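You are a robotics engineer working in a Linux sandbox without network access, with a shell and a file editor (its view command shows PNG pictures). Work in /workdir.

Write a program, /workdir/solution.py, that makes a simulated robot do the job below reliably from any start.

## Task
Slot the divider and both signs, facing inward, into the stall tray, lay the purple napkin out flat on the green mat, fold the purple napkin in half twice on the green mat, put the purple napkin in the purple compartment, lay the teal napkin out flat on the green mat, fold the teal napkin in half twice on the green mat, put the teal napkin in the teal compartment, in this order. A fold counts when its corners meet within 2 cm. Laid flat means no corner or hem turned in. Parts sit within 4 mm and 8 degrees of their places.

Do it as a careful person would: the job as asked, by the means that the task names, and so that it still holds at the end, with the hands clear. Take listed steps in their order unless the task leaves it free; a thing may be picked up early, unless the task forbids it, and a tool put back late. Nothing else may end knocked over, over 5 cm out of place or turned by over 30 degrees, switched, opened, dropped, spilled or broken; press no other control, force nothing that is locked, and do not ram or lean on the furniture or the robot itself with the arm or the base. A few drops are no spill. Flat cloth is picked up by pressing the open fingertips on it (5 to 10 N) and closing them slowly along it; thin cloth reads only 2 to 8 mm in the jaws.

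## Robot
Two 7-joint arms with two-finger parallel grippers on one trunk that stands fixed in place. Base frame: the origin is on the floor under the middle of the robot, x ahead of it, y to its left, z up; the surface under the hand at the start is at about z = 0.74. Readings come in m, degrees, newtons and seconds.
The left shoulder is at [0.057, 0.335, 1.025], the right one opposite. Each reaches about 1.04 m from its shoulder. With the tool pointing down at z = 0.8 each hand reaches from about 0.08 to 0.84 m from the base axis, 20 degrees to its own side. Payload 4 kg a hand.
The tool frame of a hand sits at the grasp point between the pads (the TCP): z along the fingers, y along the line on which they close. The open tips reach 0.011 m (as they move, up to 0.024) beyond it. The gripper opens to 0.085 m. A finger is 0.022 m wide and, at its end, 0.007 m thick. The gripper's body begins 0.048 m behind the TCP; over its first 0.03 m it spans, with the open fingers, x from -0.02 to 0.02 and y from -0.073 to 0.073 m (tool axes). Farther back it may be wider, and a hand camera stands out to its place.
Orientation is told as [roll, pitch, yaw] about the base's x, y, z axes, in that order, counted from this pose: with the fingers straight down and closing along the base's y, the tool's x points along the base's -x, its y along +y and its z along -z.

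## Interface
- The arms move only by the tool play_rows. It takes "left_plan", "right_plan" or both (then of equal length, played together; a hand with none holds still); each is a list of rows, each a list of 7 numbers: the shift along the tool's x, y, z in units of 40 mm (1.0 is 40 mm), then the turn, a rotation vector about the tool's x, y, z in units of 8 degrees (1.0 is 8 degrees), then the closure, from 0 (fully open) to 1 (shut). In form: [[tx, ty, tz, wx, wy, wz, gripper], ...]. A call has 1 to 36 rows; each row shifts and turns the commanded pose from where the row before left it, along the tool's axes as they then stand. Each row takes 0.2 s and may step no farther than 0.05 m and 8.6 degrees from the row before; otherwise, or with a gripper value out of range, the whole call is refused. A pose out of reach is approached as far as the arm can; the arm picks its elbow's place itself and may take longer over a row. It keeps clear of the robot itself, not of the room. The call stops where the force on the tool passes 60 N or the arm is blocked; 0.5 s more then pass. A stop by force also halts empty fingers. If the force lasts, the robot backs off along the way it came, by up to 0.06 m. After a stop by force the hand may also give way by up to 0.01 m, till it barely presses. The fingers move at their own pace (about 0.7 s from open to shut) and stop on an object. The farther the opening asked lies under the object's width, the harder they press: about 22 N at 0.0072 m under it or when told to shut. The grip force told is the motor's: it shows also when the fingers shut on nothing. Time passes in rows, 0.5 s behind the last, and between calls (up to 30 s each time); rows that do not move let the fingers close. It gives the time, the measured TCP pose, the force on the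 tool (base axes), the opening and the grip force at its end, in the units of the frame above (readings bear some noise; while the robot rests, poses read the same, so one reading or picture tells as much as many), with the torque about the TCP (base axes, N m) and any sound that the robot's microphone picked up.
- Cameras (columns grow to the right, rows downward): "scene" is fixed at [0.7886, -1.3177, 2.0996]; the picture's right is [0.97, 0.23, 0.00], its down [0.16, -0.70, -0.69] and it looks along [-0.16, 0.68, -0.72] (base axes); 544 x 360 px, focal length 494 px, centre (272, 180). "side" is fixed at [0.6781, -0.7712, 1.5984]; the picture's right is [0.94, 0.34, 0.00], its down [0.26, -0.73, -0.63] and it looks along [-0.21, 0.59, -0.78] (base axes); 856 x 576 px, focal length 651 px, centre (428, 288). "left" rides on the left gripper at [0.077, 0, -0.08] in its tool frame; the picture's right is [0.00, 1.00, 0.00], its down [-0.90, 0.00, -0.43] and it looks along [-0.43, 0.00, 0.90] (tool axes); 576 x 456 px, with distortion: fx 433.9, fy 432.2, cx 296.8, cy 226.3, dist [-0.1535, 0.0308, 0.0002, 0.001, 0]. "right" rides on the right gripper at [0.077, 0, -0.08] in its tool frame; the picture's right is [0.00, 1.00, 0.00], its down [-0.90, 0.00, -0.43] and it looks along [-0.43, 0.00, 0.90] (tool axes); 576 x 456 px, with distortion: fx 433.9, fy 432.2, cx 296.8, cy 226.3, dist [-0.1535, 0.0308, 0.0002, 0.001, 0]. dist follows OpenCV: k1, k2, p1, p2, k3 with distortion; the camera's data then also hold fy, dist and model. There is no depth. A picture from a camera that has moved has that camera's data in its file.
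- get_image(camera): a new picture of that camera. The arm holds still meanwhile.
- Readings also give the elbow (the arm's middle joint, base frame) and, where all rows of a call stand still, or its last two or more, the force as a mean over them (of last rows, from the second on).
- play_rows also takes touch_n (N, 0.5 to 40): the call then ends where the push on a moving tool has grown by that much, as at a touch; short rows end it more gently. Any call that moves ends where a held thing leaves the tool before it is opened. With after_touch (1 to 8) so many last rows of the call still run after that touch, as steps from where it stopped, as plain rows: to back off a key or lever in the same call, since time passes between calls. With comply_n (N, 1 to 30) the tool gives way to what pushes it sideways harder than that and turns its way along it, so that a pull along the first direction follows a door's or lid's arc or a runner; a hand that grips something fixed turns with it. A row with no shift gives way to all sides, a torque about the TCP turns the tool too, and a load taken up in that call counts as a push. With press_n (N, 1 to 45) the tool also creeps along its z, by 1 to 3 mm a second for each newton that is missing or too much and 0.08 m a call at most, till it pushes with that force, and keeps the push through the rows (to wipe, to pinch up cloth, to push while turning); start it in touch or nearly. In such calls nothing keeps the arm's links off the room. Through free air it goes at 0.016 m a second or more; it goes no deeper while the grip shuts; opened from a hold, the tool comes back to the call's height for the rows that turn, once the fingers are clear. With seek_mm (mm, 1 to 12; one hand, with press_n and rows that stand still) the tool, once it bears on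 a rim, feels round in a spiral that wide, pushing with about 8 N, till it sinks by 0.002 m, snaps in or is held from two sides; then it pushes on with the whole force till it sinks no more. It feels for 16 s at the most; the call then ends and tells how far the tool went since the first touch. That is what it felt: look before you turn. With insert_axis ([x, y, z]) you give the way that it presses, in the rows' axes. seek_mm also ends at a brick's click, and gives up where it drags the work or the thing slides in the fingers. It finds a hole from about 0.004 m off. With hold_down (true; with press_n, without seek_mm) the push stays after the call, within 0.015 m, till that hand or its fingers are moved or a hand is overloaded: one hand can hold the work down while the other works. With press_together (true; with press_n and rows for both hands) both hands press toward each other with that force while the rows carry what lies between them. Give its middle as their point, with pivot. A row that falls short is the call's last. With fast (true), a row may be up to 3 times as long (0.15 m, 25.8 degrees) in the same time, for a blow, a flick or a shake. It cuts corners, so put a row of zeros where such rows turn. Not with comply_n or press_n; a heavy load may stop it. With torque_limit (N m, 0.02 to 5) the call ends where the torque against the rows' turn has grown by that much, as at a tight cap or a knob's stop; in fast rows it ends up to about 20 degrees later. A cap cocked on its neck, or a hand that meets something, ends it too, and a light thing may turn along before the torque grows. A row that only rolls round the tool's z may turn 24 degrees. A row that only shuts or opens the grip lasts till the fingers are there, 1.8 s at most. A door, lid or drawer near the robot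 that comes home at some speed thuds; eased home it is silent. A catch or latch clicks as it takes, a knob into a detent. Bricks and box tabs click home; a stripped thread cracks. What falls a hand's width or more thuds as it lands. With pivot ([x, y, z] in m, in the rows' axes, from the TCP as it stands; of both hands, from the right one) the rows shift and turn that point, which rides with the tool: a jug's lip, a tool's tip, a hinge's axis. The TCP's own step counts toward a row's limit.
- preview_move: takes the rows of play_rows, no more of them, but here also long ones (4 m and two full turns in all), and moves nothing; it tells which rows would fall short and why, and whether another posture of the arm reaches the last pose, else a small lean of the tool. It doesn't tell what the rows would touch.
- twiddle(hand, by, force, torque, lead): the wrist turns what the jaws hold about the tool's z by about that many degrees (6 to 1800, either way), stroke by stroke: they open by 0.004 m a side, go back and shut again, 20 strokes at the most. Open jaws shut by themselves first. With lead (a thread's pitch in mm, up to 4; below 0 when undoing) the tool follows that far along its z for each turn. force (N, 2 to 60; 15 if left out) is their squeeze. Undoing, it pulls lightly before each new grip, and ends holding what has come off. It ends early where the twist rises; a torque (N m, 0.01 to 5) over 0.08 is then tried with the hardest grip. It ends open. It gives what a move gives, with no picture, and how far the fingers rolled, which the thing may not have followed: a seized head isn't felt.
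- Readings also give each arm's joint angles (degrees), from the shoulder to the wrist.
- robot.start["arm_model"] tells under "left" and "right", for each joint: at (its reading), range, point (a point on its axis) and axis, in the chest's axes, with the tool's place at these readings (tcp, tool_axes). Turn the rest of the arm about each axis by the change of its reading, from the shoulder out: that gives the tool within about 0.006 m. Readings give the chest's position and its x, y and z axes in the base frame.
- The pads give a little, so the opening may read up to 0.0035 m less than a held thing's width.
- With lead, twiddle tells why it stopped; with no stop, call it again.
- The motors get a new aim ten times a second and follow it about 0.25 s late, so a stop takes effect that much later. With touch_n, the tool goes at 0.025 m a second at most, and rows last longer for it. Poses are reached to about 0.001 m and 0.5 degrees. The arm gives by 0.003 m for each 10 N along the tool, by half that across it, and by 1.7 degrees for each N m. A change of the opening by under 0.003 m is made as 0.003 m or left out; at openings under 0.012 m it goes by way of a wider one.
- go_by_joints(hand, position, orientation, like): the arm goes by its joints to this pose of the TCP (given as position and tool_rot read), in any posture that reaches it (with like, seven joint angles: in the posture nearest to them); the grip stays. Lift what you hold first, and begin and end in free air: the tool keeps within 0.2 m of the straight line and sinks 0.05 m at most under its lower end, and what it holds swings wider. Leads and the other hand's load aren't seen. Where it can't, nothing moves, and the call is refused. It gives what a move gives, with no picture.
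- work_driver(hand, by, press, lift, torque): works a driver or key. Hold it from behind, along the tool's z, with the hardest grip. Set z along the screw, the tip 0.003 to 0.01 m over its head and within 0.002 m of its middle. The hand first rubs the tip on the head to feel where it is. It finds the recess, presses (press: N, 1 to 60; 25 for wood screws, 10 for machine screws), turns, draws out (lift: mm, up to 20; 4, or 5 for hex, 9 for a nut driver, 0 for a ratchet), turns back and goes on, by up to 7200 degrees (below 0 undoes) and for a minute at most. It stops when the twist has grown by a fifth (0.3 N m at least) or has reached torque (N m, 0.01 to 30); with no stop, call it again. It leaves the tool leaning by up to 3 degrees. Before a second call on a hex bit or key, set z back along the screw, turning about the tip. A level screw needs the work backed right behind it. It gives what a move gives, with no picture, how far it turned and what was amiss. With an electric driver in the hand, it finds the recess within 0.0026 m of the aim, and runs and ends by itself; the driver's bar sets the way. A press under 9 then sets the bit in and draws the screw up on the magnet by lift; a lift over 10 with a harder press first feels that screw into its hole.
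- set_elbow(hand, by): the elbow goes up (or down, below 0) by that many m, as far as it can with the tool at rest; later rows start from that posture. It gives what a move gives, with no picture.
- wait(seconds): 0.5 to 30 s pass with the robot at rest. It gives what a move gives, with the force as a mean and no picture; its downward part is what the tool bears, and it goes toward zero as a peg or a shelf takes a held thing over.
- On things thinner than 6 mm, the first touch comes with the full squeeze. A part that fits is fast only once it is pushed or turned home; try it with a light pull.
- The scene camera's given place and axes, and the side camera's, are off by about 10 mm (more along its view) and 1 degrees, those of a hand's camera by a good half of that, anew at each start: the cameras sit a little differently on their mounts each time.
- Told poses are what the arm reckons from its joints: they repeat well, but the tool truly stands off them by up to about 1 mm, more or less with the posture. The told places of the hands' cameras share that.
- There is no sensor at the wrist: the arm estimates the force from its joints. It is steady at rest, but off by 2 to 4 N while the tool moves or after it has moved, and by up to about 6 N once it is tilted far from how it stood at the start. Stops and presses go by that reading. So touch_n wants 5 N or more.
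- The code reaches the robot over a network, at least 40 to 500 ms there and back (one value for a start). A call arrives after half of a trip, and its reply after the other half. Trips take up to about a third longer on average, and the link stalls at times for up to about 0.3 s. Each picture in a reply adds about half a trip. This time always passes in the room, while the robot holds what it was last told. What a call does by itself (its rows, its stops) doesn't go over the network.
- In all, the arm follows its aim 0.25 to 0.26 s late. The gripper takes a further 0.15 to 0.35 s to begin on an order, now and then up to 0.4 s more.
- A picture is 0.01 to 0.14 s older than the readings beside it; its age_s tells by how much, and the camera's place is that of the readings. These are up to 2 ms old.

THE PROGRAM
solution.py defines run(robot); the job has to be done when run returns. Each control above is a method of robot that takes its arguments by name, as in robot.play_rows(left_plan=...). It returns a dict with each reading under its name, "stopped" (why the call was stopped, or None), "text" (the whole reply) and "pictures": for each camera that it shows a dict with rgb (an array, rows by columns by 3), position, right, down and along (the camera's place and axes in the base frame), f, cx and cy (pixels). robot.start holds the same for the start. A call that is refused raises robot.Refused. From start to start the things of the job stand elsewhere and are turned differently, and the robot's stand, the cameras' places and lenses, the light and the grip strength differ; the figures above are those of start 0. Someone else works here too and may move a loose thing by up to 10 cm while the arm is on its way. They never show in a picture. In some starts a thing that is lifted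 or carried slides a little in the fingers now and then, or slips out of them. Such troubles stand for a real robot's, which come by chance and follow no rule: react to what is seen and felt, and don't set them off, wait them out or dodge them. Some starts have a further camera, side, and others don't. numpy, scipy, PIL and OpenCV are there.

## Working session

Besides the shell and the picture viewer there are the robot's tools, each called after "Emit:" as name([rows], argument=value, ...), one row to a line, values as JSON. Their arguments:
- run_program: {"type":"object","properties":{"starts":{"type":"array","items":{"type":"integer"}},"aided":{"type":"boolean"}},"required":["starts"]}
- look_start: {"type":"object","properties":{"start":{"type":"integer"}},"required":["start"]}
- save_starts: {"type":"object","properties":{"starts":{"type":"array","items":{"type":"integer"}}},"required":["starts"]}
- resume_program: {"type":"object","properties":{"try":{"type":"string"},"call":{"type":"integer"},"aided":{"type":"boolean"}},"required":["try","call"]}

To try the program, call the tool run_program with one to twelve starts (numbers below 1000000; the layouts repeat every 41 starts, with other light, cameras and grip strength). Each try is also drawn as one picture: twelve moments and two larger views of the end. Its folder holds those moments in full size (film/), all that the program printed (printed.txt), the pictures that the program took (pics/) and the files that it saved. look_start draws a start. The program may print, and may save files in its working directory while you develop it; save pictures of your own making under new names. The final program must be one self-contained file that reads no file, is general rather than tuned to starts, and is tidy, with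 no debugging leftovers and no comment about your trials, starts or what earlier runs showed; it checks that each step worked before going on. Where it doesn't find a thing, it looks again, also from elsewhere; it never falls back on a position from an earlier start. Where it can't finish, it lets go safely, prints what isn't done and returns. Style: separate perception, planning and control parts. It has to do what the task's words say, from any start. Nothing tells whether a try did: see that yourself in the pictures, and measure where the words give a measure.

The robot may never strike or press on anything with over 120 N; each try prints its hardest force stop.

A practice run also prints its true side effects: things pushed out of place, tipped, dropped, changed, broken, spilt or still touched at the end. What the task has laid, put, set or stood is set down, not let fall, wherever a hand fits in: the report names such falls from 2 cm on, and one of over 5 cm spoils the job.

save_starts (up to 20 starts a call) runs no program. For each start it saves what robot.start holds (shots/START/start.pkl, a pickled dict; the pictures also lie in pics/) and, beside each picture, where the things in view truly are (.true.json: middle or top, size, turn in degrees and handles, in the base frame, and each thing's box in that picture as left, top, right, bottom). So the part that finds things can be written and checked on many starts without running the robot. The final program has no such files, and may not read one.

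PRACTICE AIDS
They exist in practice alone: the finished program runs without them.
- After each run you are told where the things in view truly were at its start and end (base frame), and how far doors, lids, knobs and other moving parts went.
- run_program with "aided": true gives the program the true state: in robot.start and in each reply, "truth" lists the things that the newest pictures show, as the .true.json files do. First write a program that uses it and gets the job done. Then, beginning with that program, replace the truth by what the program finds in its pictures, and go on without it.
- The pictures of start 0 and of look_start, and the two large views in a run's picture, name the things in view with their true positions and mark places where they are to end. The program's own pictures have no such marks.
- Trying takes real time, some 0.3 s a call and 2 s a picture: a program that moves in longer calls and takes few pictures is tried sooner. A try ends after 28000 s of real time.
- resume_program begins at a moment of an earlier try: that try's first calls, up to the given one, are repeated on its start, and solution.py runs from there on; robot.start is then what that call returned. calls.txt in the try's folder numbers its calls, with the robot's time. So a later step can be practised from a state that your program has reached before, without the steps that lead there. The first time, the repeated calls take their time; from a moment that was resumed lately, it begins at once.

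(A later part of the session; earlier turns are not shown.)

```bash
cd /workdir && ls && wc -l src/*.py && cat build.sh && cat vc.py v41.py && cat src/z_dev.py
```

```text
an1.py
build.sh
cal1.py
cal2.py
cal3.py
cl.py
cl.sh
colstat.py
dl.py
dl2.py
dv.py
ex1.py
ex10.py
ex11.py
ex12.py
ex13.py
ex14.py
ex15.py
ex16.py
ex17.py
ex18.py
ex2.py
ex3.py
ex4.py
ex5.py
ex6.py
ex7.py
ex8.py
ex9.py
f2w.py
f2x.py
f2y.pk
f2y.py
fk.py
good_035.py
jg.py
last.sh
lib0.py
m.png
meas1.py
mont.py
pics
pl.sh
plan.txt
pp.sh
r2.py
reach.py
rg.py
rl.sh
runs
shots
show.sh
solution.py
sq.py
src
src_038
src_043
st.py
st2.py
start0
stat1.py
summ.py
sw.py
t_blk.py
t_c60.py
t_c61.py
t_c62.py
t_cal.py
t_cast.py
t_draw.py
t_eo.py
t_f5.py
t_face.py
t_ff.py
t_ff2.py
t_ff3.py
t_ff4.py
t_fit.py
t_h.py
t_obj.py
t_pk.py
t_pk2.py
t_rem.py
t_s.py
t_tr.py
v
v25.py
v26.py
v27.py
v28.py
v29.py
v30.py
v31.py
v32.py
v33.py
v34.py
v36.py
v38.py
v39.py
v40.py
v41.py
v42.py
v43.py
v44.py
v45.py
v46.py
v47.py
v48.py
var.py
vc.py
vis0.py
vr.py
vx.py
zm.py
   147 src/a_head.py
   657 src/b_see.py
   499 src/c_plan.py
   193 src/d_control.py
   545 src/e_job.py
   110 src/z_dev.py
  2151 total
cd /workdir; cat src/[a-e]_*.py > solution.py
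[ "$1" = dev ] && cat src/z_dev.py ${2:-var.py} >> solution.py
python -m pyflakes solution.py 2>/dev/null; python -c "import solution"
HELP=True
STARTS=[1,2,3,4,5,6,7,8,13,15,18,37]
def cloth_only():
    def fit(s,part):
        if s.bench.tray is None: s.bench.locate_tray('right')
    Fitter.fit=fit
def lenient():
    for fn in('_check_size','_gather_corners'):
        def make(g):
            def w(s,*a,**k):
                try: g(s,*a,**k)
                except Trouble as e: log('  TROUBLE',e)
            return w
        setattr(Folder,fn,make(getattr(Folder,fn)))
def index(s): return STARTS.index(D.start)*2+(s.colour=='teal')
def before(fn,g,cls=Folder):
    o=getattr(cls,fn)
    def w(s,*a,**k): g(s,*a,**k); return o(s,*a,**k)
    setattr(cls,fn,w)
def snap(s,what,cam='right'):
    s.cameras.picture(cam); log('  snap',what,D.pic[:3],corners(s.colour))
def parts_only():
    for fn in('lay_out','fold_once','fold_twice','put_away'): setattr(Folder,fn,lambda s:None)
def drop_on_way(s,grip,share):
    """carry toward the seat, opening the fingers at this share of the way"""
    a=s.arms; h=grip.hand; tray=s.bench.tray; x,y,_=grip.part.seat
    top=grip.pose(tray,(0,0,CARRY_HEIGHT)).point[2]; end=grip.pose(tray,(x,y,TRAY_RIM+0.025))
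    st=a._in_steps({h:[a.pose(h).raised_to(top),end.raised_to(top),end]},0.04); ps=[p[0] for p in st]
    k=int(round(share*(len(ps)-1))); ps=[p.opened(0.012 if i>=k-2 else 0.0) for i,p in enumerate(ps)]
    a.go(h,*ps); a.stay([h],2,opening=0.0); log('  DROP',grip.part.name,'%.2f'%share)
HELP=False
ATTEMPTS=10
def variant(robot):
    f=Fitter.fit
    def fit(s,p):
        D.tag=p.name; f(s,p)
    Fitter.fit=fit
    lenient()

# ---------------- development hook ----------------
import os, pickle, traceback, inspect, time
np.set_printoptions(suppress=True, precision=1, linewidth=200)
print=lambda *a:log('PRINT',*[str(x)[:110] for x in a])
class D: r=None; last={}; truth=[]; n=0; start=0; pic=None; tag=''; seen={}
Dropped=Trouble
def log(*a):
    with open('log.txt','a') as f: f.write('[%3.0f] '%D.last.get('clock',0)+' '.join(str(x) for x in a)+'\n')
class Proxy:
    def __init__(s,r): s.r=r; s.start=r.start; s.Refused=r.Refused; D.last=r.start; s.note(r.start)
    def note(s,o):
        if 'clock' in o: D.last=o
        if o.get('truth'):
            for t in o['truth']: D.seen[t['name']]=[]
            for t in o['truth']: D.seen[t['name']].append(t)
    def __getattr__(s,k):
        def f(**kw):
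            o=getattr(s.r,k)(**kw); s.note(o); D.n+=1
            if k=='get_image':
                c=kw['camera']; who=[fr.function for fr in inspect.stack(0)[2:7]]; who=[w for w in who if w not in('w','f','g','locate','look','<genexpr>','<listcomp>')][0].strip('_')
                D.pic='%03d_%s_%s'%(D.n,c[0:2],who); d=dict(o['pictures'][c])
                pickle.dump((d,o.get('truth'),{x:D.last[x] for x in D.last if x not in('pictures','truth','text','arm_model')},D.bench.cameras.mounts.get(c),D.bench.cameras.casts.get(c),D.tag),open(D.pic+'.pkl','wb')); cv2.imwrite(D.pic+'.png',d['rgb'][...,::-1])
            elif o['stopped'] and 'changed by' not in o['stopped']: log('   stop',D.n,o['stopped'][:70])
            if 'out of reach' in o['text']: log('   REACH',D.n,[fr.function for fr in inspect.stack(0)[3:5]],o['text'][max(0,o['text'].find('out of reach')-60):][:200].replace('\n',' '))
            return o
        return f
def true(name,near=None):
    t=D.seen.get(name)
    if t: return t[0] if near is None else min(t,key=lambda t:np.linalg.norm(np.array(t['centre'][:2])-near[:2]))
def true_place(name):
    if name=='block':
        sg=[t for t in D.seen.get('stall sign',[]) if abs(t['foot_top_z'][0]-0.746)<0.002 and t['tilt']<5]
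        if not sg: return None
        t=max(sg,key=lambda t:t['centre'][1]); return Place(*t['centre'][:2],t['yaw']+90).shifted(0.022,-0.048)
    t=true(name)
    if not t: return None
    if 'napkin' in name:
        k=np.array(t['own_corners'])[:,:2]; d=k[3]-k[0]+k[2]-k[1]; return Place(*k.mean(0),np.degrees(np.arctan2(d[1],d[0])))
    return Place(*t.get('centre',t.get('top'))[:2],(t['yaw']+180)%180-90)
def perr(p,t): return None if p is None else 'n/a' if t is None else np.array([(p.x-t.x)*1000,(p.y-t.y)*1000,p.yaw-t.yaw])
def wrap(name,after,cls=None):
    g=getattr(cls,name) if cls else globals()[name]
    def w(*a,**k):
        r=g(*a,**k); o=after(r,*a,**k); return r if o is None else o[0]
    setattr(cls,name,w) if cls else globals().__setitem__(name,w)
def watch(fn,name,tol,quiet):
    def after(r,*a,**k):
        n=name or (k.get('colour') or [x for x in a if isinstance(x,str)][0])+' napkin'; t=true_place(n); e=perr(r,t)
        bad=r is None or (t is not None and np.hypot(*e[:2])>tol)
        if bad or not quiet: log('  ',fn,D.pic[:6],e,'BAD' if bad else '')
        if bad and HELP and t is not None and not quiet: return (t,)
    wrap(fn,after)
def corners(c):
    t=true(c+' napkin')
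    if not t: return ''
    k=np.array(t['own_corners']); Dm=np.linalg.norm(k[:,None]-k[None],axis=2)*1000; d=np.sort(Dm[np.triu_indices(4,1)])
    return ' '.join('(%d,%d,%d)'%(*((p[:2]-k[:,:2].mean(0))*1000),p[2]*1000-740) for p in k)+' top %d open %.2f'%(t['top_z']*1000-740,t['lies_open'])+' GAP %d'%(d[-1] if d[-1]<200 else d[1])
def hooks():
    watch('find_mat','green mat',60,1); watch('find_tray','stall tray',50,1); watch('find_block','block',50,1); watch('find_napkin',None,50,1)
    watch('fit_tray','stall tray',3,0); watch('fit_block','block',3,0); watch('fit_napkin',None,6,0)
    wrap('calibrate',lambda r,*a:log('cal',r and (r[0][:3]*1000,np.degrees(r[0][3:]),perr(r[1],true_place('green mat')))))
    for fn in('sign_offset','divider_rise',):
        wrap(fn,lambda r,*a,fn=fn:(log('  ',fn,D.pic[:6],None if r is None else np.round(r*1000,1)),None)[1])
    for fn in('still_there','packet_unmoved','lies_flat'):
        wrap(fn,lambda r,*a,fn=fn:None if r else log('  ',fn,D.pic[:6],'NO'))
    wrap('midline_point',lambda r,p,c,n,y:log('   mid',true_place(c+' napkin') and np.round(true_place(c+' napkin').to_own(r)[0]*1000,1)))
    wrap('_lower',lambda r,s,g,foot,*a,**k:log('   lower to %.0f short %.1f'%(foot[2]*1000,r*1000),D.last[g.hand+'_wrist_force']),Fitter)
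    def held(r,s,g,foot,*a):
        t=true('plywood divider' if g.part is DIVIDER else 'stall sign',s.arms.pose(g.hand).point); T=true_place('stall tray')
        if t and T: log('   over',g.hand,g.lean,(T.to_own(np.array(t['centre']))-foot-Z*g.part.size[2]/2)*1000,'tilt',t['tilt'])
    wrap('_hover',held,Fitter)
    def seat(r,s,part):
        T=true_place('stall tray'); t=true('plywood divider' if part is DIVIDER else 'stall sign',s.bench.tray.at(*part.seat))
        if t and T: log('SEAT',part.name,(T.to_own(np.array(t['centre']))-part.seat-Z*part.size[2]/2)*1000,t['yaw'],t['tilt'])
    wrap('fit',seat,Fitter)
    def tp(part,near):
        return true('plywood divider' if part is DIVIDER else 'stall sign',near)
    def brief(t): return t and (np.array(t['centre'])*1000,'yaw',t['yaw'],'tilt',t['tilt'],t['foot_top_z'])
    wrap('part_on_mat',lambda r,p,part,a:log('   on mat',D.pic[:3],r and (np.array([r[0].x*1000,r[0].y*1000,r[0].yaw]),r[1]),brief(tp(part,(r[0] if r else a).at()))))
    wrap('_close_on',lambda r,s,h,pose,w:log('   close',h,r,'w %.1f of %.1f'%(s.arms.width(h)*1000,w*1000),'lean',pose.lean,'tips z %.1f'%(s.arms.pose(h).tips[2]*1000-740)),Salvage)
    def found(r,s):
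        ts=[t for t in D.seen.get('plywood divider' if s.part is DIVIDER else 'stall sign',[])]
        log('  FOUND',D.pic[:3],r and (r.middle*1000,'n',r.axes[:,0].round(2).tolist()),[brief(t) for t in ts if t['tilt']>3])
    wrap('find_fallen',lambda r,c,part:found(r,type('S',(),{'part':part})))
    def eo(r,p,part,place,side):
        t=tp(part,place.at()); log('   end_offset',D.pic[:3],'%.1f'%(r*1000),t and (place.to_own(np.array(t['centre']))-part.middle-TABLE*Z)*1000,t and t['tilt'])
    wrap('end_offset',eo)
    wrap('_next_remedy',lambda r,s,b:log('   remedy',s.tried,r.hand,*(('catch',round(r.width*1000),round(r.pose.opening*1000),round(r.pose.yaw),round(r.pose.tips[2]*1000-740)) if isinstance(r,Catch) else ('shove',r.pressed,r.start.tips*1000,(r.end.tips-r.start.tips)[:2]*1000))),Salvage)
    def fs(s,m): Exception.__init__(s,m); log('   SHORT',D.n,[fr.function for fr in inspect.stack(0)[2:6]],D.last['stopped'])
    FellShort.__init__=fs
    wrap('pinch',lambda r,s,h,**k:log('   pinch',[s.width(x) for x in h]) if list(h.values())[0].gap==0 else log('   nudge %.0f z%.1f'%(list(h.values())[0].start.opening*1000,s.pose('right').tips[2]*1000-740)),Arms)
    for fn in('_look_on_mat','_look_in_tray'):
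        wrap(fn,lambda r,s,*a,fn=fn:log('  LOOK',fn[9:],D.pic[:3],corners(s.colour),'seen %.0f'%(s.packet.corner_spread()*1000)),Folder)
    for fn in('lay_out','fold_once','fold_twice','put_away'):
        def make(fn):
            g=getattr(Folder,fn)
            def w(s):
                D.tag=s.colour+' '+fn
                try: g(s)
                finally: log(fn.upper(),s.colour,getattr(s,'v',''))
            setattr(Folder,fn,w)
        make(fn)
    wrap('__init__',lambda r,s,robot:setattr(D,'bench',s),Bench)
_run=run
def run(robot):
    hooks(); t=time.time(); D.start=int(os.getcwd().split('start')[-1].split('_')[0])
    try: variant(robot); _run(Proxy(robot))
    except Exception: log(traceback.format_exc()[-900:])
    log('END real %.0f'%(time.time()-t))
```

```bash
cd /workdir && cat src/e_job.py
```

```text
# ======================================================================================
# The job
# ======================================================================================

WORK_AREA = Place(0.5, 0.05)
WORK_SPAN = (1.0, 1.7)
ATTEMPTS = 16


class Bench:
    """The robot at the table, with what it last saw of the things on it."""

    def __init__(self, robot):
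        self.arms = Arms(robot)
        self.cameras = Cameras(robot, self.arms)
        self.mat, self.tray, self.block = WORK_AREA, None, None
        self.seated = []

    def set_up(self):
        self.mat = find_mat(self.cameras.picture("scene"), WORK_AREA, WORK_SPAN) or WORK_AREA
        for hand in sorted(HANDS, key=lambda h: -SIDE[h] * self.arms.pose(h).point[1]):
            self.arms.reset_posture(hand, rest_pose(hand, self.mat))
        for hand in HANDS:
            self._calibrate(hand)
        self.rest(*HANDS)
        for name in self.cameras.fixed:
            self.cameras.casts[name] = colour_cast(self.cameras.picture(name), self.mat)

    def _calibrate(self, hand):
        for _ in range(2):
            self.mat, _ = self.locate("mat", hand, self.mat, find_mat, lambda _, rough: rough, 180.0, 0.48)
            middle, pictures = self.mat.at(0.0, 0.04 * SIDE[hand], 1.0), []
            poses = [Pose(middle, yaw, UPRIGHT, FULL_OPENING) for yaw in (270.0, 180.0, 90.0)]
            for pose in poses + [Pose(self.mat.at(0.0, -0.06, 0.86), 90.0, UPRIGHT, FULL_OPENING)]:
                self.arms.go(hand, pose, pose)
                pictures.append(self.cameras.picture(hand))
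            found = calibrate(pictures[:-1], pictures[-1], self.mat, self.arms.width(hand))
            if found:
                self.cameras.mounts[hand], self.mat = found
                self.cameras.casts[hand] = colour_cast(pictures[1], self.mat)
                return
        raise Trouble(f"the {hand} camera's pictures of the mat do not agree")

    def rest(self, *hands):
        for hand in hands:
            pose = rest_pose(hand, self.mat).opened(0.0 if self.arms.holds(hand) else FULL_OPENING)
            if np.linalg.norm(self.arms.pose(hand).point - pose.point) > 0.05:
                self.arms.travel({hand: pose})

    def free_hands(self):
        """Set down whatever is held, and take shut fingers up and away before they open."""
        self.cameras.loads.clear()
        for hand in HANDS:
            if self.arms.holds(hand):
                self.arms.set_down(hand)
            elif self.arms.openings[hand] == 0.0:
                self.arms.go(hand, self.arms.pose(hand).backed(0.04))

    def regroup(self):
        """After a mishap: empty the hands and take both arms back to rest in their usual posture."""
        self.free_hands()
        for hand in HANDS:
            with suppress(FellShort):
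                self.arms.go(hand, self.arms.pose(hand).raised_to(0.93))
        for hand in HANDS:
            self.arms.reset_posture(hand, rest_pose(hand, self.mat))

    def look(self, hand, target, yaw, distance):
        """A picture from above the target, with the other hand out of the way; None if out of reach."""
        pose = view_pose(hand, target, distance, yaw, 0.0 if self.arms.holds(hand) else FULL_OPENING)
        if pose is None:
            return None
        self.rest(*(other for other in HANDS if other != hand))
        try:
            self.arms.travel({hand: pose})
        except FellShort:
            return None
        return self.cameras.picture(hand)

    def locate(self, name, hand, guess, find, fit, yaw, distance, aside=0.0):
        """A thing's exact place and a picture of it. Follows it if it has been moved, and searches if it is lost."""
        for lead in self._leads(guess, find):
            for attempt in range(3):
                picture = self.look(hand, lead.at(aside), lead.yaw + yaw, distance + 0.02 * attempt)
                rough = picture and find(picture, lead, (0.7, 0.7))
                if not rough:
                    break
                place = rough.distance(lead) < 0.03 and fit(picture, rough)
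                if place:
                    return place, picture
                lead = rough
        raise Trouble(f"the {name} is not to be found")

    def _leads(self, guess, find):
        """Rough places: the last known one, then what the fixed cameras show, then what the hands see from high up."""
        if guess:
            yield guess
        for name in self.cameras.fixed:
            yield from filter(None, [find(self.cameras.picture(name), WORK_AREA, WORK_SPAN)])
        for spot in search_spots(guess or self.mat):
            hand = "left" if spot.y > 0.1 else "right"
            picture = self.look(hand, spot.at(), 180.0, 0.5)
            yield from filter(None, [picture and find(picture, spot, (0.9, 0.9))])

    def locate_tray(self, hand):
        fit = partial(fit_tray, divided=DIVIDER in self.seated)
        self.tray, picture = self.locate("tray", hand, self.tray, find_tray, fit, PART_YAW[hand], 0.34, aside=0.08)
        return picture

    def locate_block(self, hand):
        self.block, _ = self.locate("block of parts", hand, self.block, find_block, fit_block, PART_YAW[hand], 0.33)


class Fitter:
    """Takes the divider and the signs from the block to their seats in the tray."""

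    def __init__(self, bench):
        self.bench, self.arms, self.cameras = bench, bench.arms, bench.cameras

    def fit(self, part):
        bench = self.bench
        if bench.block is None:
            bench.locate_tray("right")
            bench.locate_block("right")
        salvage = Salvage(bench, part)
        for attempt in range(ATTEMPTS):
            try:
                fallen = attempt and salvage.find()
                self._insert(salvage.fetch(fallen) if fallen else self._take(part), in_doubt=attempt > 0)
            except Trouble as mishap:
                print(f"Trying again: {mishap}.")
                bench.regroup()
            if self._seated(part):
                return
        raise Trouble(f"the {part.name} does not come to sit in its slot")

    def _insert(self, grip, in_doubt):
        """With `in_doubt`, the part may not sit in the fingers as the grip says."""
        play = 0.002
        for attempt in range(4):
            if attempt or (in_doubt and grip.part is DIVIDER):
                grip, play = self._true_up(grip), 0.004
            self.cameras.loads[grip.hand] = grip.in_tool(grip.part.corners)
            if self._slot_divider(grip, play) if grip.part is DIVIDER else self._slot_sign(grip):
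                self.cameras.loads.clear()
                return self.arms.let_go(grip.hand, 0.017)
            self.arms.shift([grip.hand], 0.04 * Z, step=0.01)
            self._check_held(grip)
            self.bench.locate_tray(grip.hand)
        raise Trouble(f"the {grip.part.name} does not go into its slot")

    def _true_up(self, grip):
        """Stand the part on the mat, which sets it straight, grip it afresh and see how far along it the hold is."""
        arms, hand, place, foot = self.arms, grip.hand, sorting_place(self.bench.mat), TABLE * Z
        self._carry(grip, place, foot + 0.035 * Z)
        arms.go(hand, grip.pose(place, foot - 0.004 * Z), step=0.004, touch_n=8)
        self._check_held(grip)
        self.cameras.loads.clear()
        grip = sighted_grip(grip)
        arms.stay([hand], opening=0.014)
        arms.go(hand, *[grip.pose(place, foot, opening=0.014)] * 2, step=0.006)
        arms.shut(hand)
        self._check_held(grip)
        offset = end_offset(self.cameras.picture(hand), grip.part, place, -SIDE[hand])
        return replace(grip, aside=grip.aside - offset)

    def _take(self, part):
        bench, arms = self.bench, self.arms
        for _ in range(4):
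            hand = choose_grip(part, bench.block, bench.tray).hand
            bench.locate_tray(hand)
            bench.locate_block(hand)
            grip = choose_grip(part, bench.block, bench.tray)
            if grip.hand != hand:
                continue
            pose = grip.pose(bench.block, part.stand, opening=PART_OPENING)
            arms.travel({hand: pose.moved(0.05 * Z)})
            picture = self.cameras.picture(hand)
            if not still_there(picture, block_marks(picture, bench.block), bench.block):
                continue
            arms.go(hand, pose.moved(0.028 * Z))
            if not arms.go(hand, pose, step=0.005, touch_n=10):
                arms.go(hand, pose)
                arms.shut(hand)
                if arms.holds(hand) and arms.width(hand) < part.size[0] + 0.003:
                    arms.shift([hand], 0.02 * Z, step=0.007)
                    if part is DIVIDER:
                        self._carry(grip, bench.block, way_round_signs(grip, bench.block, bench.tray))
                    return grip
                arms.stay([hand], opening=PART_OPENING)
            arms.shift([hand], 0.05 * Z, step=0.015)
        raise Trouble(f"the {part.name} cannot be gripped")

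    def _carry(self, grip, place, foot, tilt=0.0):
        pose = grip.pose(place, foot, tilt)
        self.arms.travel({grip.hand: pose}, height=grip.pose(place, (0.0, 0.0, CARRY_HEIGHT)).point[2])
        self.arms.go(grip.hand, pose)
        self._check_held(grip)

    def _hover(self, grip, foot, tilt=0.0):
        """Bring the part's foot to this point over the tray; tells whether the tray is still there."""
        tray = self.bench.tray
        self._carry(grip, tray, foot, tilt)
        picture = self.cameras.picture(grip.hand)
        return still_there(picture, felt_marks(picture, tray, DIVIDER in self.bench.seated), tray)

    def _check_held(self, grip):
        if not self.arms.holds(grip.hand):
            raise Trouble(f"the {grip.part.name} has slipped out of the fingers")

    def _lower(self, grip, foot, tilt=0.0, force=8):
        """Go down by feel; gives how far short of that foot point the part has stopped."""
        pose = grip.pose(self.bench.tray, foot, tilt)
        self._check_held(grip)
        self.arms.go(grip.hand, pose, step=0.004, touch_n=force)
        self._check_held(grip)
        return self.arms.pose(grip.hand).point[2] - pose.point[2]

    def _slot_divider(self, grip, play):
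        """Tilted, one lower corner goes into its channel, `play` short of the wall, and up to it; then the other."""
        x, tilt, tray = DIVIDER.seat[0], 3.5, self.bench.tray
        if not self._hover(grip, (x, -play, TRAY_RIM + 0.025), tilt):
            return False
        short = self._lower(grip, (x, -play, TRAY_RIM - 0.002), tilt)
        if short > 0.001:
            grip = replace(grip, slid=short + 0.003)
        self.arms.go(grip.hand, *(grip.pose(tray, (x, y, TRAY_RIM - 0.002), tilt) for y in (-play, play)), step=0.004)
        if self._lower(grip, (x, play, TRAY_RIM - 0.011), tilt, force=10) > 0.003:
            return False
        self.arms.go(grip.hand, grip.pose(tray, (x, play - 0.001, TRAY_RIM - 0.012)), step=0.004)
        return self._lower(grip, (x, play - 0.0015, TRAY_FLOOR - 0.01), force=12) < 0.017

    def _slot_sign(self, grip):
        """A touch on the rail tells how deep the sign hangs in the fingers. A foot that misses its slot feels for it."""
        (x, y, z), beside = grip.part.seat, grip.part.seat[0] - 0.008
        if not self._hover(grip, (beside, y, TRAY_RIM + 0.022)):
            return False
        grip = replace(grip, slid=self._lower(grip, (beside, y, TRAY_RIM - 0.01)) - 0.01)
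        self.arms.go(grip.hand, *(grip.pose(self.bench.tray, (at, y, TRAY_RIM + 0.005)) for at in (beside, x, x)), step=0.004)
        if self._lower(grip, (x, y, z - 0.006)) < 0.014:
            return True
        before = self.arms.pose(grip.hand)
        self.arms.stay([grip.hand], 2, press_n=10, seek_mm=4, insert_axis=(before.axes.T @ -Z).tolist())
        self._check_held(grip)
        return before.point[2] - self.arms.pose(grip.hand).point[2] > 0.007

    def _seated(self, part):
        bench = self.bench
        bench.seated.append(part)
        if any(is_seated(bench.locate_tray("right"), part, bench.tray) for _ in range(2)):
            return True
        bench.seated.remove(part)
        return False


class Salvage:
    """Gets a part back into the right hand after a fall. Made before the part is taken, it keeps how the table looked."""

    def __init__(self, bench, part):
        self.bench, self.arms, self.part = bench, bench.arms, part
        self.area = Place((bench.tray.x + bench.block.x) / 2, (bench.tray.y + bench.block.y) / 2)
        self.before = self._survey((bench.block, part.corners + part.stand))
        self.board, self.tried = None, 0

    def _other_parts(self):
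        bench = self.bench
        return ([(bench.tray, part.corners + part.seat) for part in bench.seated]
                + [(bench.block, part.corners + part.stand) for part in PARTS[PARTS.index(self.part) + 1:]])

    def _survey(self, *hidden):
        pictures = [self.bench.look("right", self.area.at(), yaw, 0.48) for yaw in (50.0, 135.0, 225.0, 310.0)]
        for picture, (place, corners) in product(filter(None, pictures), hidden):
            picture.hide(place.to_base(np.maximum(corners, [-1.0, -1.0, BLOCK_TOP])), margin=2)
        return pictures

    def find(self):
        """Where the part lies; None if it is still in its stand or does not show."""
        block, pairs = self.bench.block, zip(self.before, self._survey(*self._other_parts()))
        board = find_fallen([Change(old, new, self.area, block) for old, new in pairs if old and new], self.part)
        return None if board is None or is_in_stand(board, self.part, block) else board

    def fetch(self, board):
        """Get the part on the mat, where it can be made out exactly; from there the left hand passes it to the right."""
        bench, place = self.bench, Place(*board.middle[:2])
        if not lies_ready(board, bench.mat):
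            place, remedy = sorting_place(bench.mat), self._next_remedy(board)
            bench.rest(*(hand for hand in HANDS if hand != remedy.hand))
            if isinstance(remedy, Catch):
                self._catch(remedy)
                self._lay_flat(remedy, board, place)
            else:
                self._shove(remedy)
                if np.linalg.norm(remedy.end.tips - place.at()) > 0.04:
                    raise Trouble(f"the fallen {self.part.name} has first had to be shifted")
        self.board = None
        bench.locate_tray("right")
        return self._pass_over(place)

    def _next_remedy(self, board):
        """The best one that has not been tried since the part came to lie there."""
        if self.board is None or np.linalg.norm(board.middle - self.board.middle) > 0.02:
            self.board, self.tried = board, 0
        bench = self.bench
        bodies = known_bodies(bench.tray, bench.block, self._other_parts())
        remedies = plan_remedies(self.part, board, bodies, sorting_place(bench.mat))
        if not remedies:
            raise Trouble(f"there is no room for the fingers at the fallen {self.part.name}")
        self.tried += 1
        return remedies[(self.tried - 1) % len(remedies)]

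    def _catch(self, catch):
        self.arms.travel({catch.hand: catch.pose.backed(0.08)})
        self.arms.go(catch.hand, catch.pose.backed(0.045))
        if not self._close_on(catch.hand, catch.pose, catch.width):
            raise Trouble(f"the fingers have missed the fallen {self.part.name}")

    def _shove(self, shove):
        arms, hand = self.arms, shove.hand
        arms.travel({hand: shove.start.backed(0.035)})
        arms.go(hand, shove.start.backed(-0.01 * shove.pressed), step=0.004, touch_n=7)
        if shove.pressed:
            arms.stay([hand], 5, press_n=6)
            arms.drag(hand, shove.end, 6)
        else:
            arms.go(hand, shove.end, step=0.004, touch_n=8)
        arms.shift([hand], 0.05 * Z)

    def _close_on(self, hand, pose, width):
        """Go to the pose by feel and shut the fingers, along what they touch; tells whether they hold that width."""
        arms = self.arms
        arms.go(hand, pose, step=0.004, touch_n=6)
        closing = Pinch(pose, 5, 0.004, max(width - 0.012, 0.0)).closing(arms.pose(hand))
        arms.go(hand, *closing, closing[-1].opened(0.0), press_n=5)
        if arms.holds(hand) and abs(arms.width(hand) - width) < 0.0008 + 0.14 * width:
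            return True
        arms.let_go(hand, 0.014)
        return False

    def _lay_flat(self, catch, board, place):
        """Held by its faces, the part is set down aslant, so that it tips over."""
        hand, arms = catch.hand, self.arms
        lean = 35 * SIDE[hand] * Y if catch.width <= self.part.size[0] else UPRIGHT
        middle = (board.middle - catch.pose.point) @ catch.pose.axes
        arms.go(hand, arms.pose(hand).backed(0.03), step=0.007)
        arms.travel({hand: Pose.placing(middle, place.at(z=TABLE + 0.06), 180.0, lean, 0.0)}, height=0.9)
        self._check_held(hand)
        arms.set_down(hand)

    def _pick_up(self, place):
        """Take the flat part by its edges. Gives its middle in the left tool's frame, and how to present it."""
        bench, arms, part = self.bench, self.arms, self.part
        for _ in range(3):
            seen = part_on_mat(bench.look("left", place.at(), 180.0, 0.32), part, bench.mat)
            if seen is None:
                break
            place, face_up = seen
            pose, width, yaw = edge_hold(part, place)
            arms.travel({"left": pose.backed(0.035)})
            if still_there(bench.cameras.picture("left"), flat_marks(part), place) and self._close_on("left", pose, width):
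                held = arms.pose("left")
                x, y, _ = (place.at() - held.point) @ held.axes
                return np.array([x, y, tip_reach(width) - part.size[0] / 2]), yaw, face_up
        raise Trouble(f"the {part.name} cannot be picked up from the mat")

    def _pass_over(self, place):
        bench, arms = self.bench, self.arms
        grip = Grip(self.part, "right", 0.0)
        left, right = hand_over(grip, *self._pick_up(place), sorting_place(bench.mat))
        arms.shift(["left"], 0.02 * Z, step=0.007)
        arms.travel({"left": left}, height=HAND_OVER_HEIGHT)
        self._check_held("left")
        arms.travel({"right": right.backed(0.06)})
        self._check_held("left")
        arms.go("right", right, right, step=0.01)
        arms.shut("right")
        self._check_held("right")
        arms.let_go("left", 0.03)
        arms.go("left", Pose(bench.mat.at(0.0, 0.19, 1.0), 270.0, UPRIGHT, FULL_OPENING))
        arms.reset_posture("left", rest_pose("left", bench.mat))
        return grip

    def _check_held(self, hand):
        if not self.arms.holds(hand):
            raise Trouble(f"the {self.part.name} has slipped out of the fingers")


class Folder:
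    """Lays one napkin out, folds it twice and puts it away."""

    def __init__(self, bench, colour):
        self.bench, self.arms, self.cameras, self.colour = bench, bench.arms, bench.cameras, colour
        self.napkin = self.packet = None

    # ---- Laying out

    def lay_out(self):
        for _ in range(6):
            picture = self._look_at_napkin()
            drag = next_drag(self.napkin, fold_place(self.bench.mat))
            if drag is None:
                if not lies_flat(picture, self.colour, self.napkin):
                    raise Trouble(f"the {self.colour} napkin does not lie flat")
                return
            self.arms.travel({"left": drag.start.moved(0.04 * Z)})
            if self._undisturbed("left"):
                self.arms.press_on_table({"left": drag.start}, 8.5)
                self.arms.drag("left", drag.end, 8.5)
                self.arms.shift(["left"], 0.06 * Z)
                shift = drag.end.tips - drag.start.tips
                self.napkin = Place(self.napkin.x + shift[0], self.napkin.y + shift[1], self.bench.mat.yaw)
        raise Trouble(f"the {self.colour} napkin does not come to lie on the mat")

    def _find(self, picture, around, span):
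        return find_napkin(picture, self.colour, self.bench.tray, around, span)

    def _look_at_napkin(self):
        self.napkin, picture = self.bench.locate(f"{self.colour} napkin", "left", self.napkin, self._find,
                                                 partial(fit_napkin, colour=self.colour), 270.0, 0.42)
        return picture

    def _undisturbed(self, hand):
        return still_there(self.cameras.picture(hand), hem_marks(self.colour), self.napkin)

    # ---- Folding

    def fold_once(self):
        pinches, goal = self._pinch_middle_line(), fold_place(self.bench.mat)
        self._lay_down(first_fold_paths(pinches, self.napkin, goal))
        self._look_on_mat(goal)
        self._check_size((NAPKIN / 2, NAPKIN))

    def _pinch_middle_line(self):
        arms = self.arms
        for _ in range(3):
            spots = {hand: self.napkin.at(0.0, SIDE[hand] * PINCH_SPREAD) for hand in HANDS}
            yaws = {hand: self.napkin.yaw + 180 + 90 * SIDE[hand] for hand in HANDS}
            for hand in HANDS:
                arms.travel({hand: Pose(spots[hand] + [0, 0.03 * SIDE[hand], 0.19], yaws[hand], UPRIGHT, FULL_OPENING)})
                spots[hand] = midline_point(self.cameras.picture(hand), self.colour, self.napkin, SIDE[hand] * PINCH_SPREAD)
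            arms.move({hand: [Pose.tips_at(spots[hand] + 0.04 * Z, yaws[hand], opening=FIRST_PINCHES[0])] for hand in HANDS})
            if all(self._undisturbed(hand) for hand in HANDS):
                break
            self.lay_out()
        else:
            raise Trouble(f"the {self.colour} napkin does not stay in place")
        for opening in FIRST_PINCHES:
            pinches = {hand: Pinch(Pose.tips_at(spots[hand], yaws[hand], opening=opening), 12) for hand in HANDS}
            if arms.pinch_up(pinches):
                return pinches
        raise Trouble(f"the {self.colour} napkin cannot be pinched up")

    def fold_twice(self):
        goal = packet_place(self.bench.mat, self.bench.tray, self.colour)
        self._lay_down({"right": second_fold_path(self._pinch_packet(middle_pinches), goal)})
        self._look_on_mat(goal)
        self._gather_corners(lambda: self._look_on_mat(self.packet.place), TABLE, neat=0.016)

    def _pinch_packet(self, plan):
        """Make the pinches that `plan` gives for the folded napkin, of which the last has to hold it."""
        for _ in range(3):
            *tucks, hold = plan(self.packet)
            self.arms.travel({"right": (*tucks, hold)[0].start.moved(0.04 * Z)})
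            if packet_unmoved(self.cameras.picture("right"), self.colour, self.bench.tray, self.packet):
                for tuck in tucks:
                    self.arms.pinch({"right": tuck})
                    self.arms.go("right", self.arms.pose("right").moved(0.04 * Z), hold.start.moved(0.04 * Z), step=0.015)
                held = self.arms.pinch_up({"right": hold})
                if held:
                    return held["right"]
            self._look_on_mat(self.packet.place)
        raise Trouble(f"the folded {self.colour} napkin cannot be pinched up")

    def _lay_down(self, paths):
        """Play the hands' stages together, checking the hold for as long as the cloth hangs."""
        for number, stages in enumerate(zip(*paths.values())):
            self.arms.move({hand: poses for hand, (poses, _) in zip(paths, stages)}, step=stages[0][1])
            if number < 2 and not all(map(self.arms.holds, paths)):
                raise Trouble(f"the {self.colour} napkin has slipped out of the fingers")

    def _gather_corners(self, look, floor, neat, room=np.inf):
        """Nudge the loose corners together for as long as they are seen to fan out."""
        for allowed in (neat, 0.014, 0.018):
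            pinch = corner_pinch(self.packet, floor, room)
            if pinch is None or self.packet.corner_spread() < allowed:
                break
            self.arms.travel({"right": pinch.start.moved(0.05 * Z)})
            self.arms.pinch({"right": pinch})
            self.arms.leave_cloth(["right"])
            look()
        self._check_size((NAPKIN / 2, NAPKIN / 2))
        if self.packet.corner_spread() > 0.025:
            raise Trouble(f"the {self.colour} napkin's corners do not meet")

    def _look_on_mat(self, around):
        for _ in range(3):
            picture = self.bench.look("right", around.at(), 180.0, 0.31)
            self.packet = packet_on_mat(picture, self.colour, self.bench.tray, around)
            if self.packet.whole:
                return
            around = Place(*self.packet.middle[:2], around.yaw)
        raise Trouble(f"the folded {self.colour} napkin cannot be made out")

    def _check_size(self, size):
        excess = self.packet.extent - size
        if excess.max() > 0.03 or excess.min() < -0.05:
            raise Trouble(f"the {self.colour} napkin does not lie folded in half")

    # ---- Putting away

    def put_away(self):
        self.bench.locate_tray("right")
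        self._look_on_mat(self.packet.place)
        pinch = self._pinch_packet(lambda packet: [crease_pinch(packet)])
        self._lay_down({"right": stow_path(pinch, self.bench.tray, self.colour)})
        self._look_in_tray()
        self._gather_corners(self._look_in_tray, TRAY_FLOOR, neat=0.014, room=0.089)

    def _look_in_tray(self):
        picture = self.bench.look("right", self.bench.tray.at(COMPARTMENT_X[self.colour]), 180.0, 0.27)
        self.packet = packet_in_tray(picture, self.colour, self.bench.tray)


def run(robot):
    bench = Bench(robot)
    fitter = Fitter(bench)
    steps = [("find the things on the table", bench.set_up)]
    steps += [(f"slot the {part.name} into the tray", partial(fitter.fit, part)) for part in PARTS]
    for colour in COMPARTMENT_X:
        folder = Folder(bench, colour)
        steps += [(f"lay the {colour} napkin out on the mat", folder.lay_out),
                  (f"fold the {colour} napkin in half", folder.fold_once),
                  (f"fold the {colour} napkin in half again", folder.fold_twice),
                  (f"put the {colour} napkin in its compartment", folder.put_away)]
    try:
        while steps:
            steps[0][1]()
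            steps.pop(0)
    except (Trouble, robot.Refused) as trouble:
        print(f"Stopped: {trouble}. Not done: {'; '.join(name for name, _ in steps)}.")
    try:
        bench.free_hands()
        bench.rest(*HANDS)
    except (Trouble, robot.Refused) as trouble:
        print(f"The hands are not clear: {trouble}.")
```

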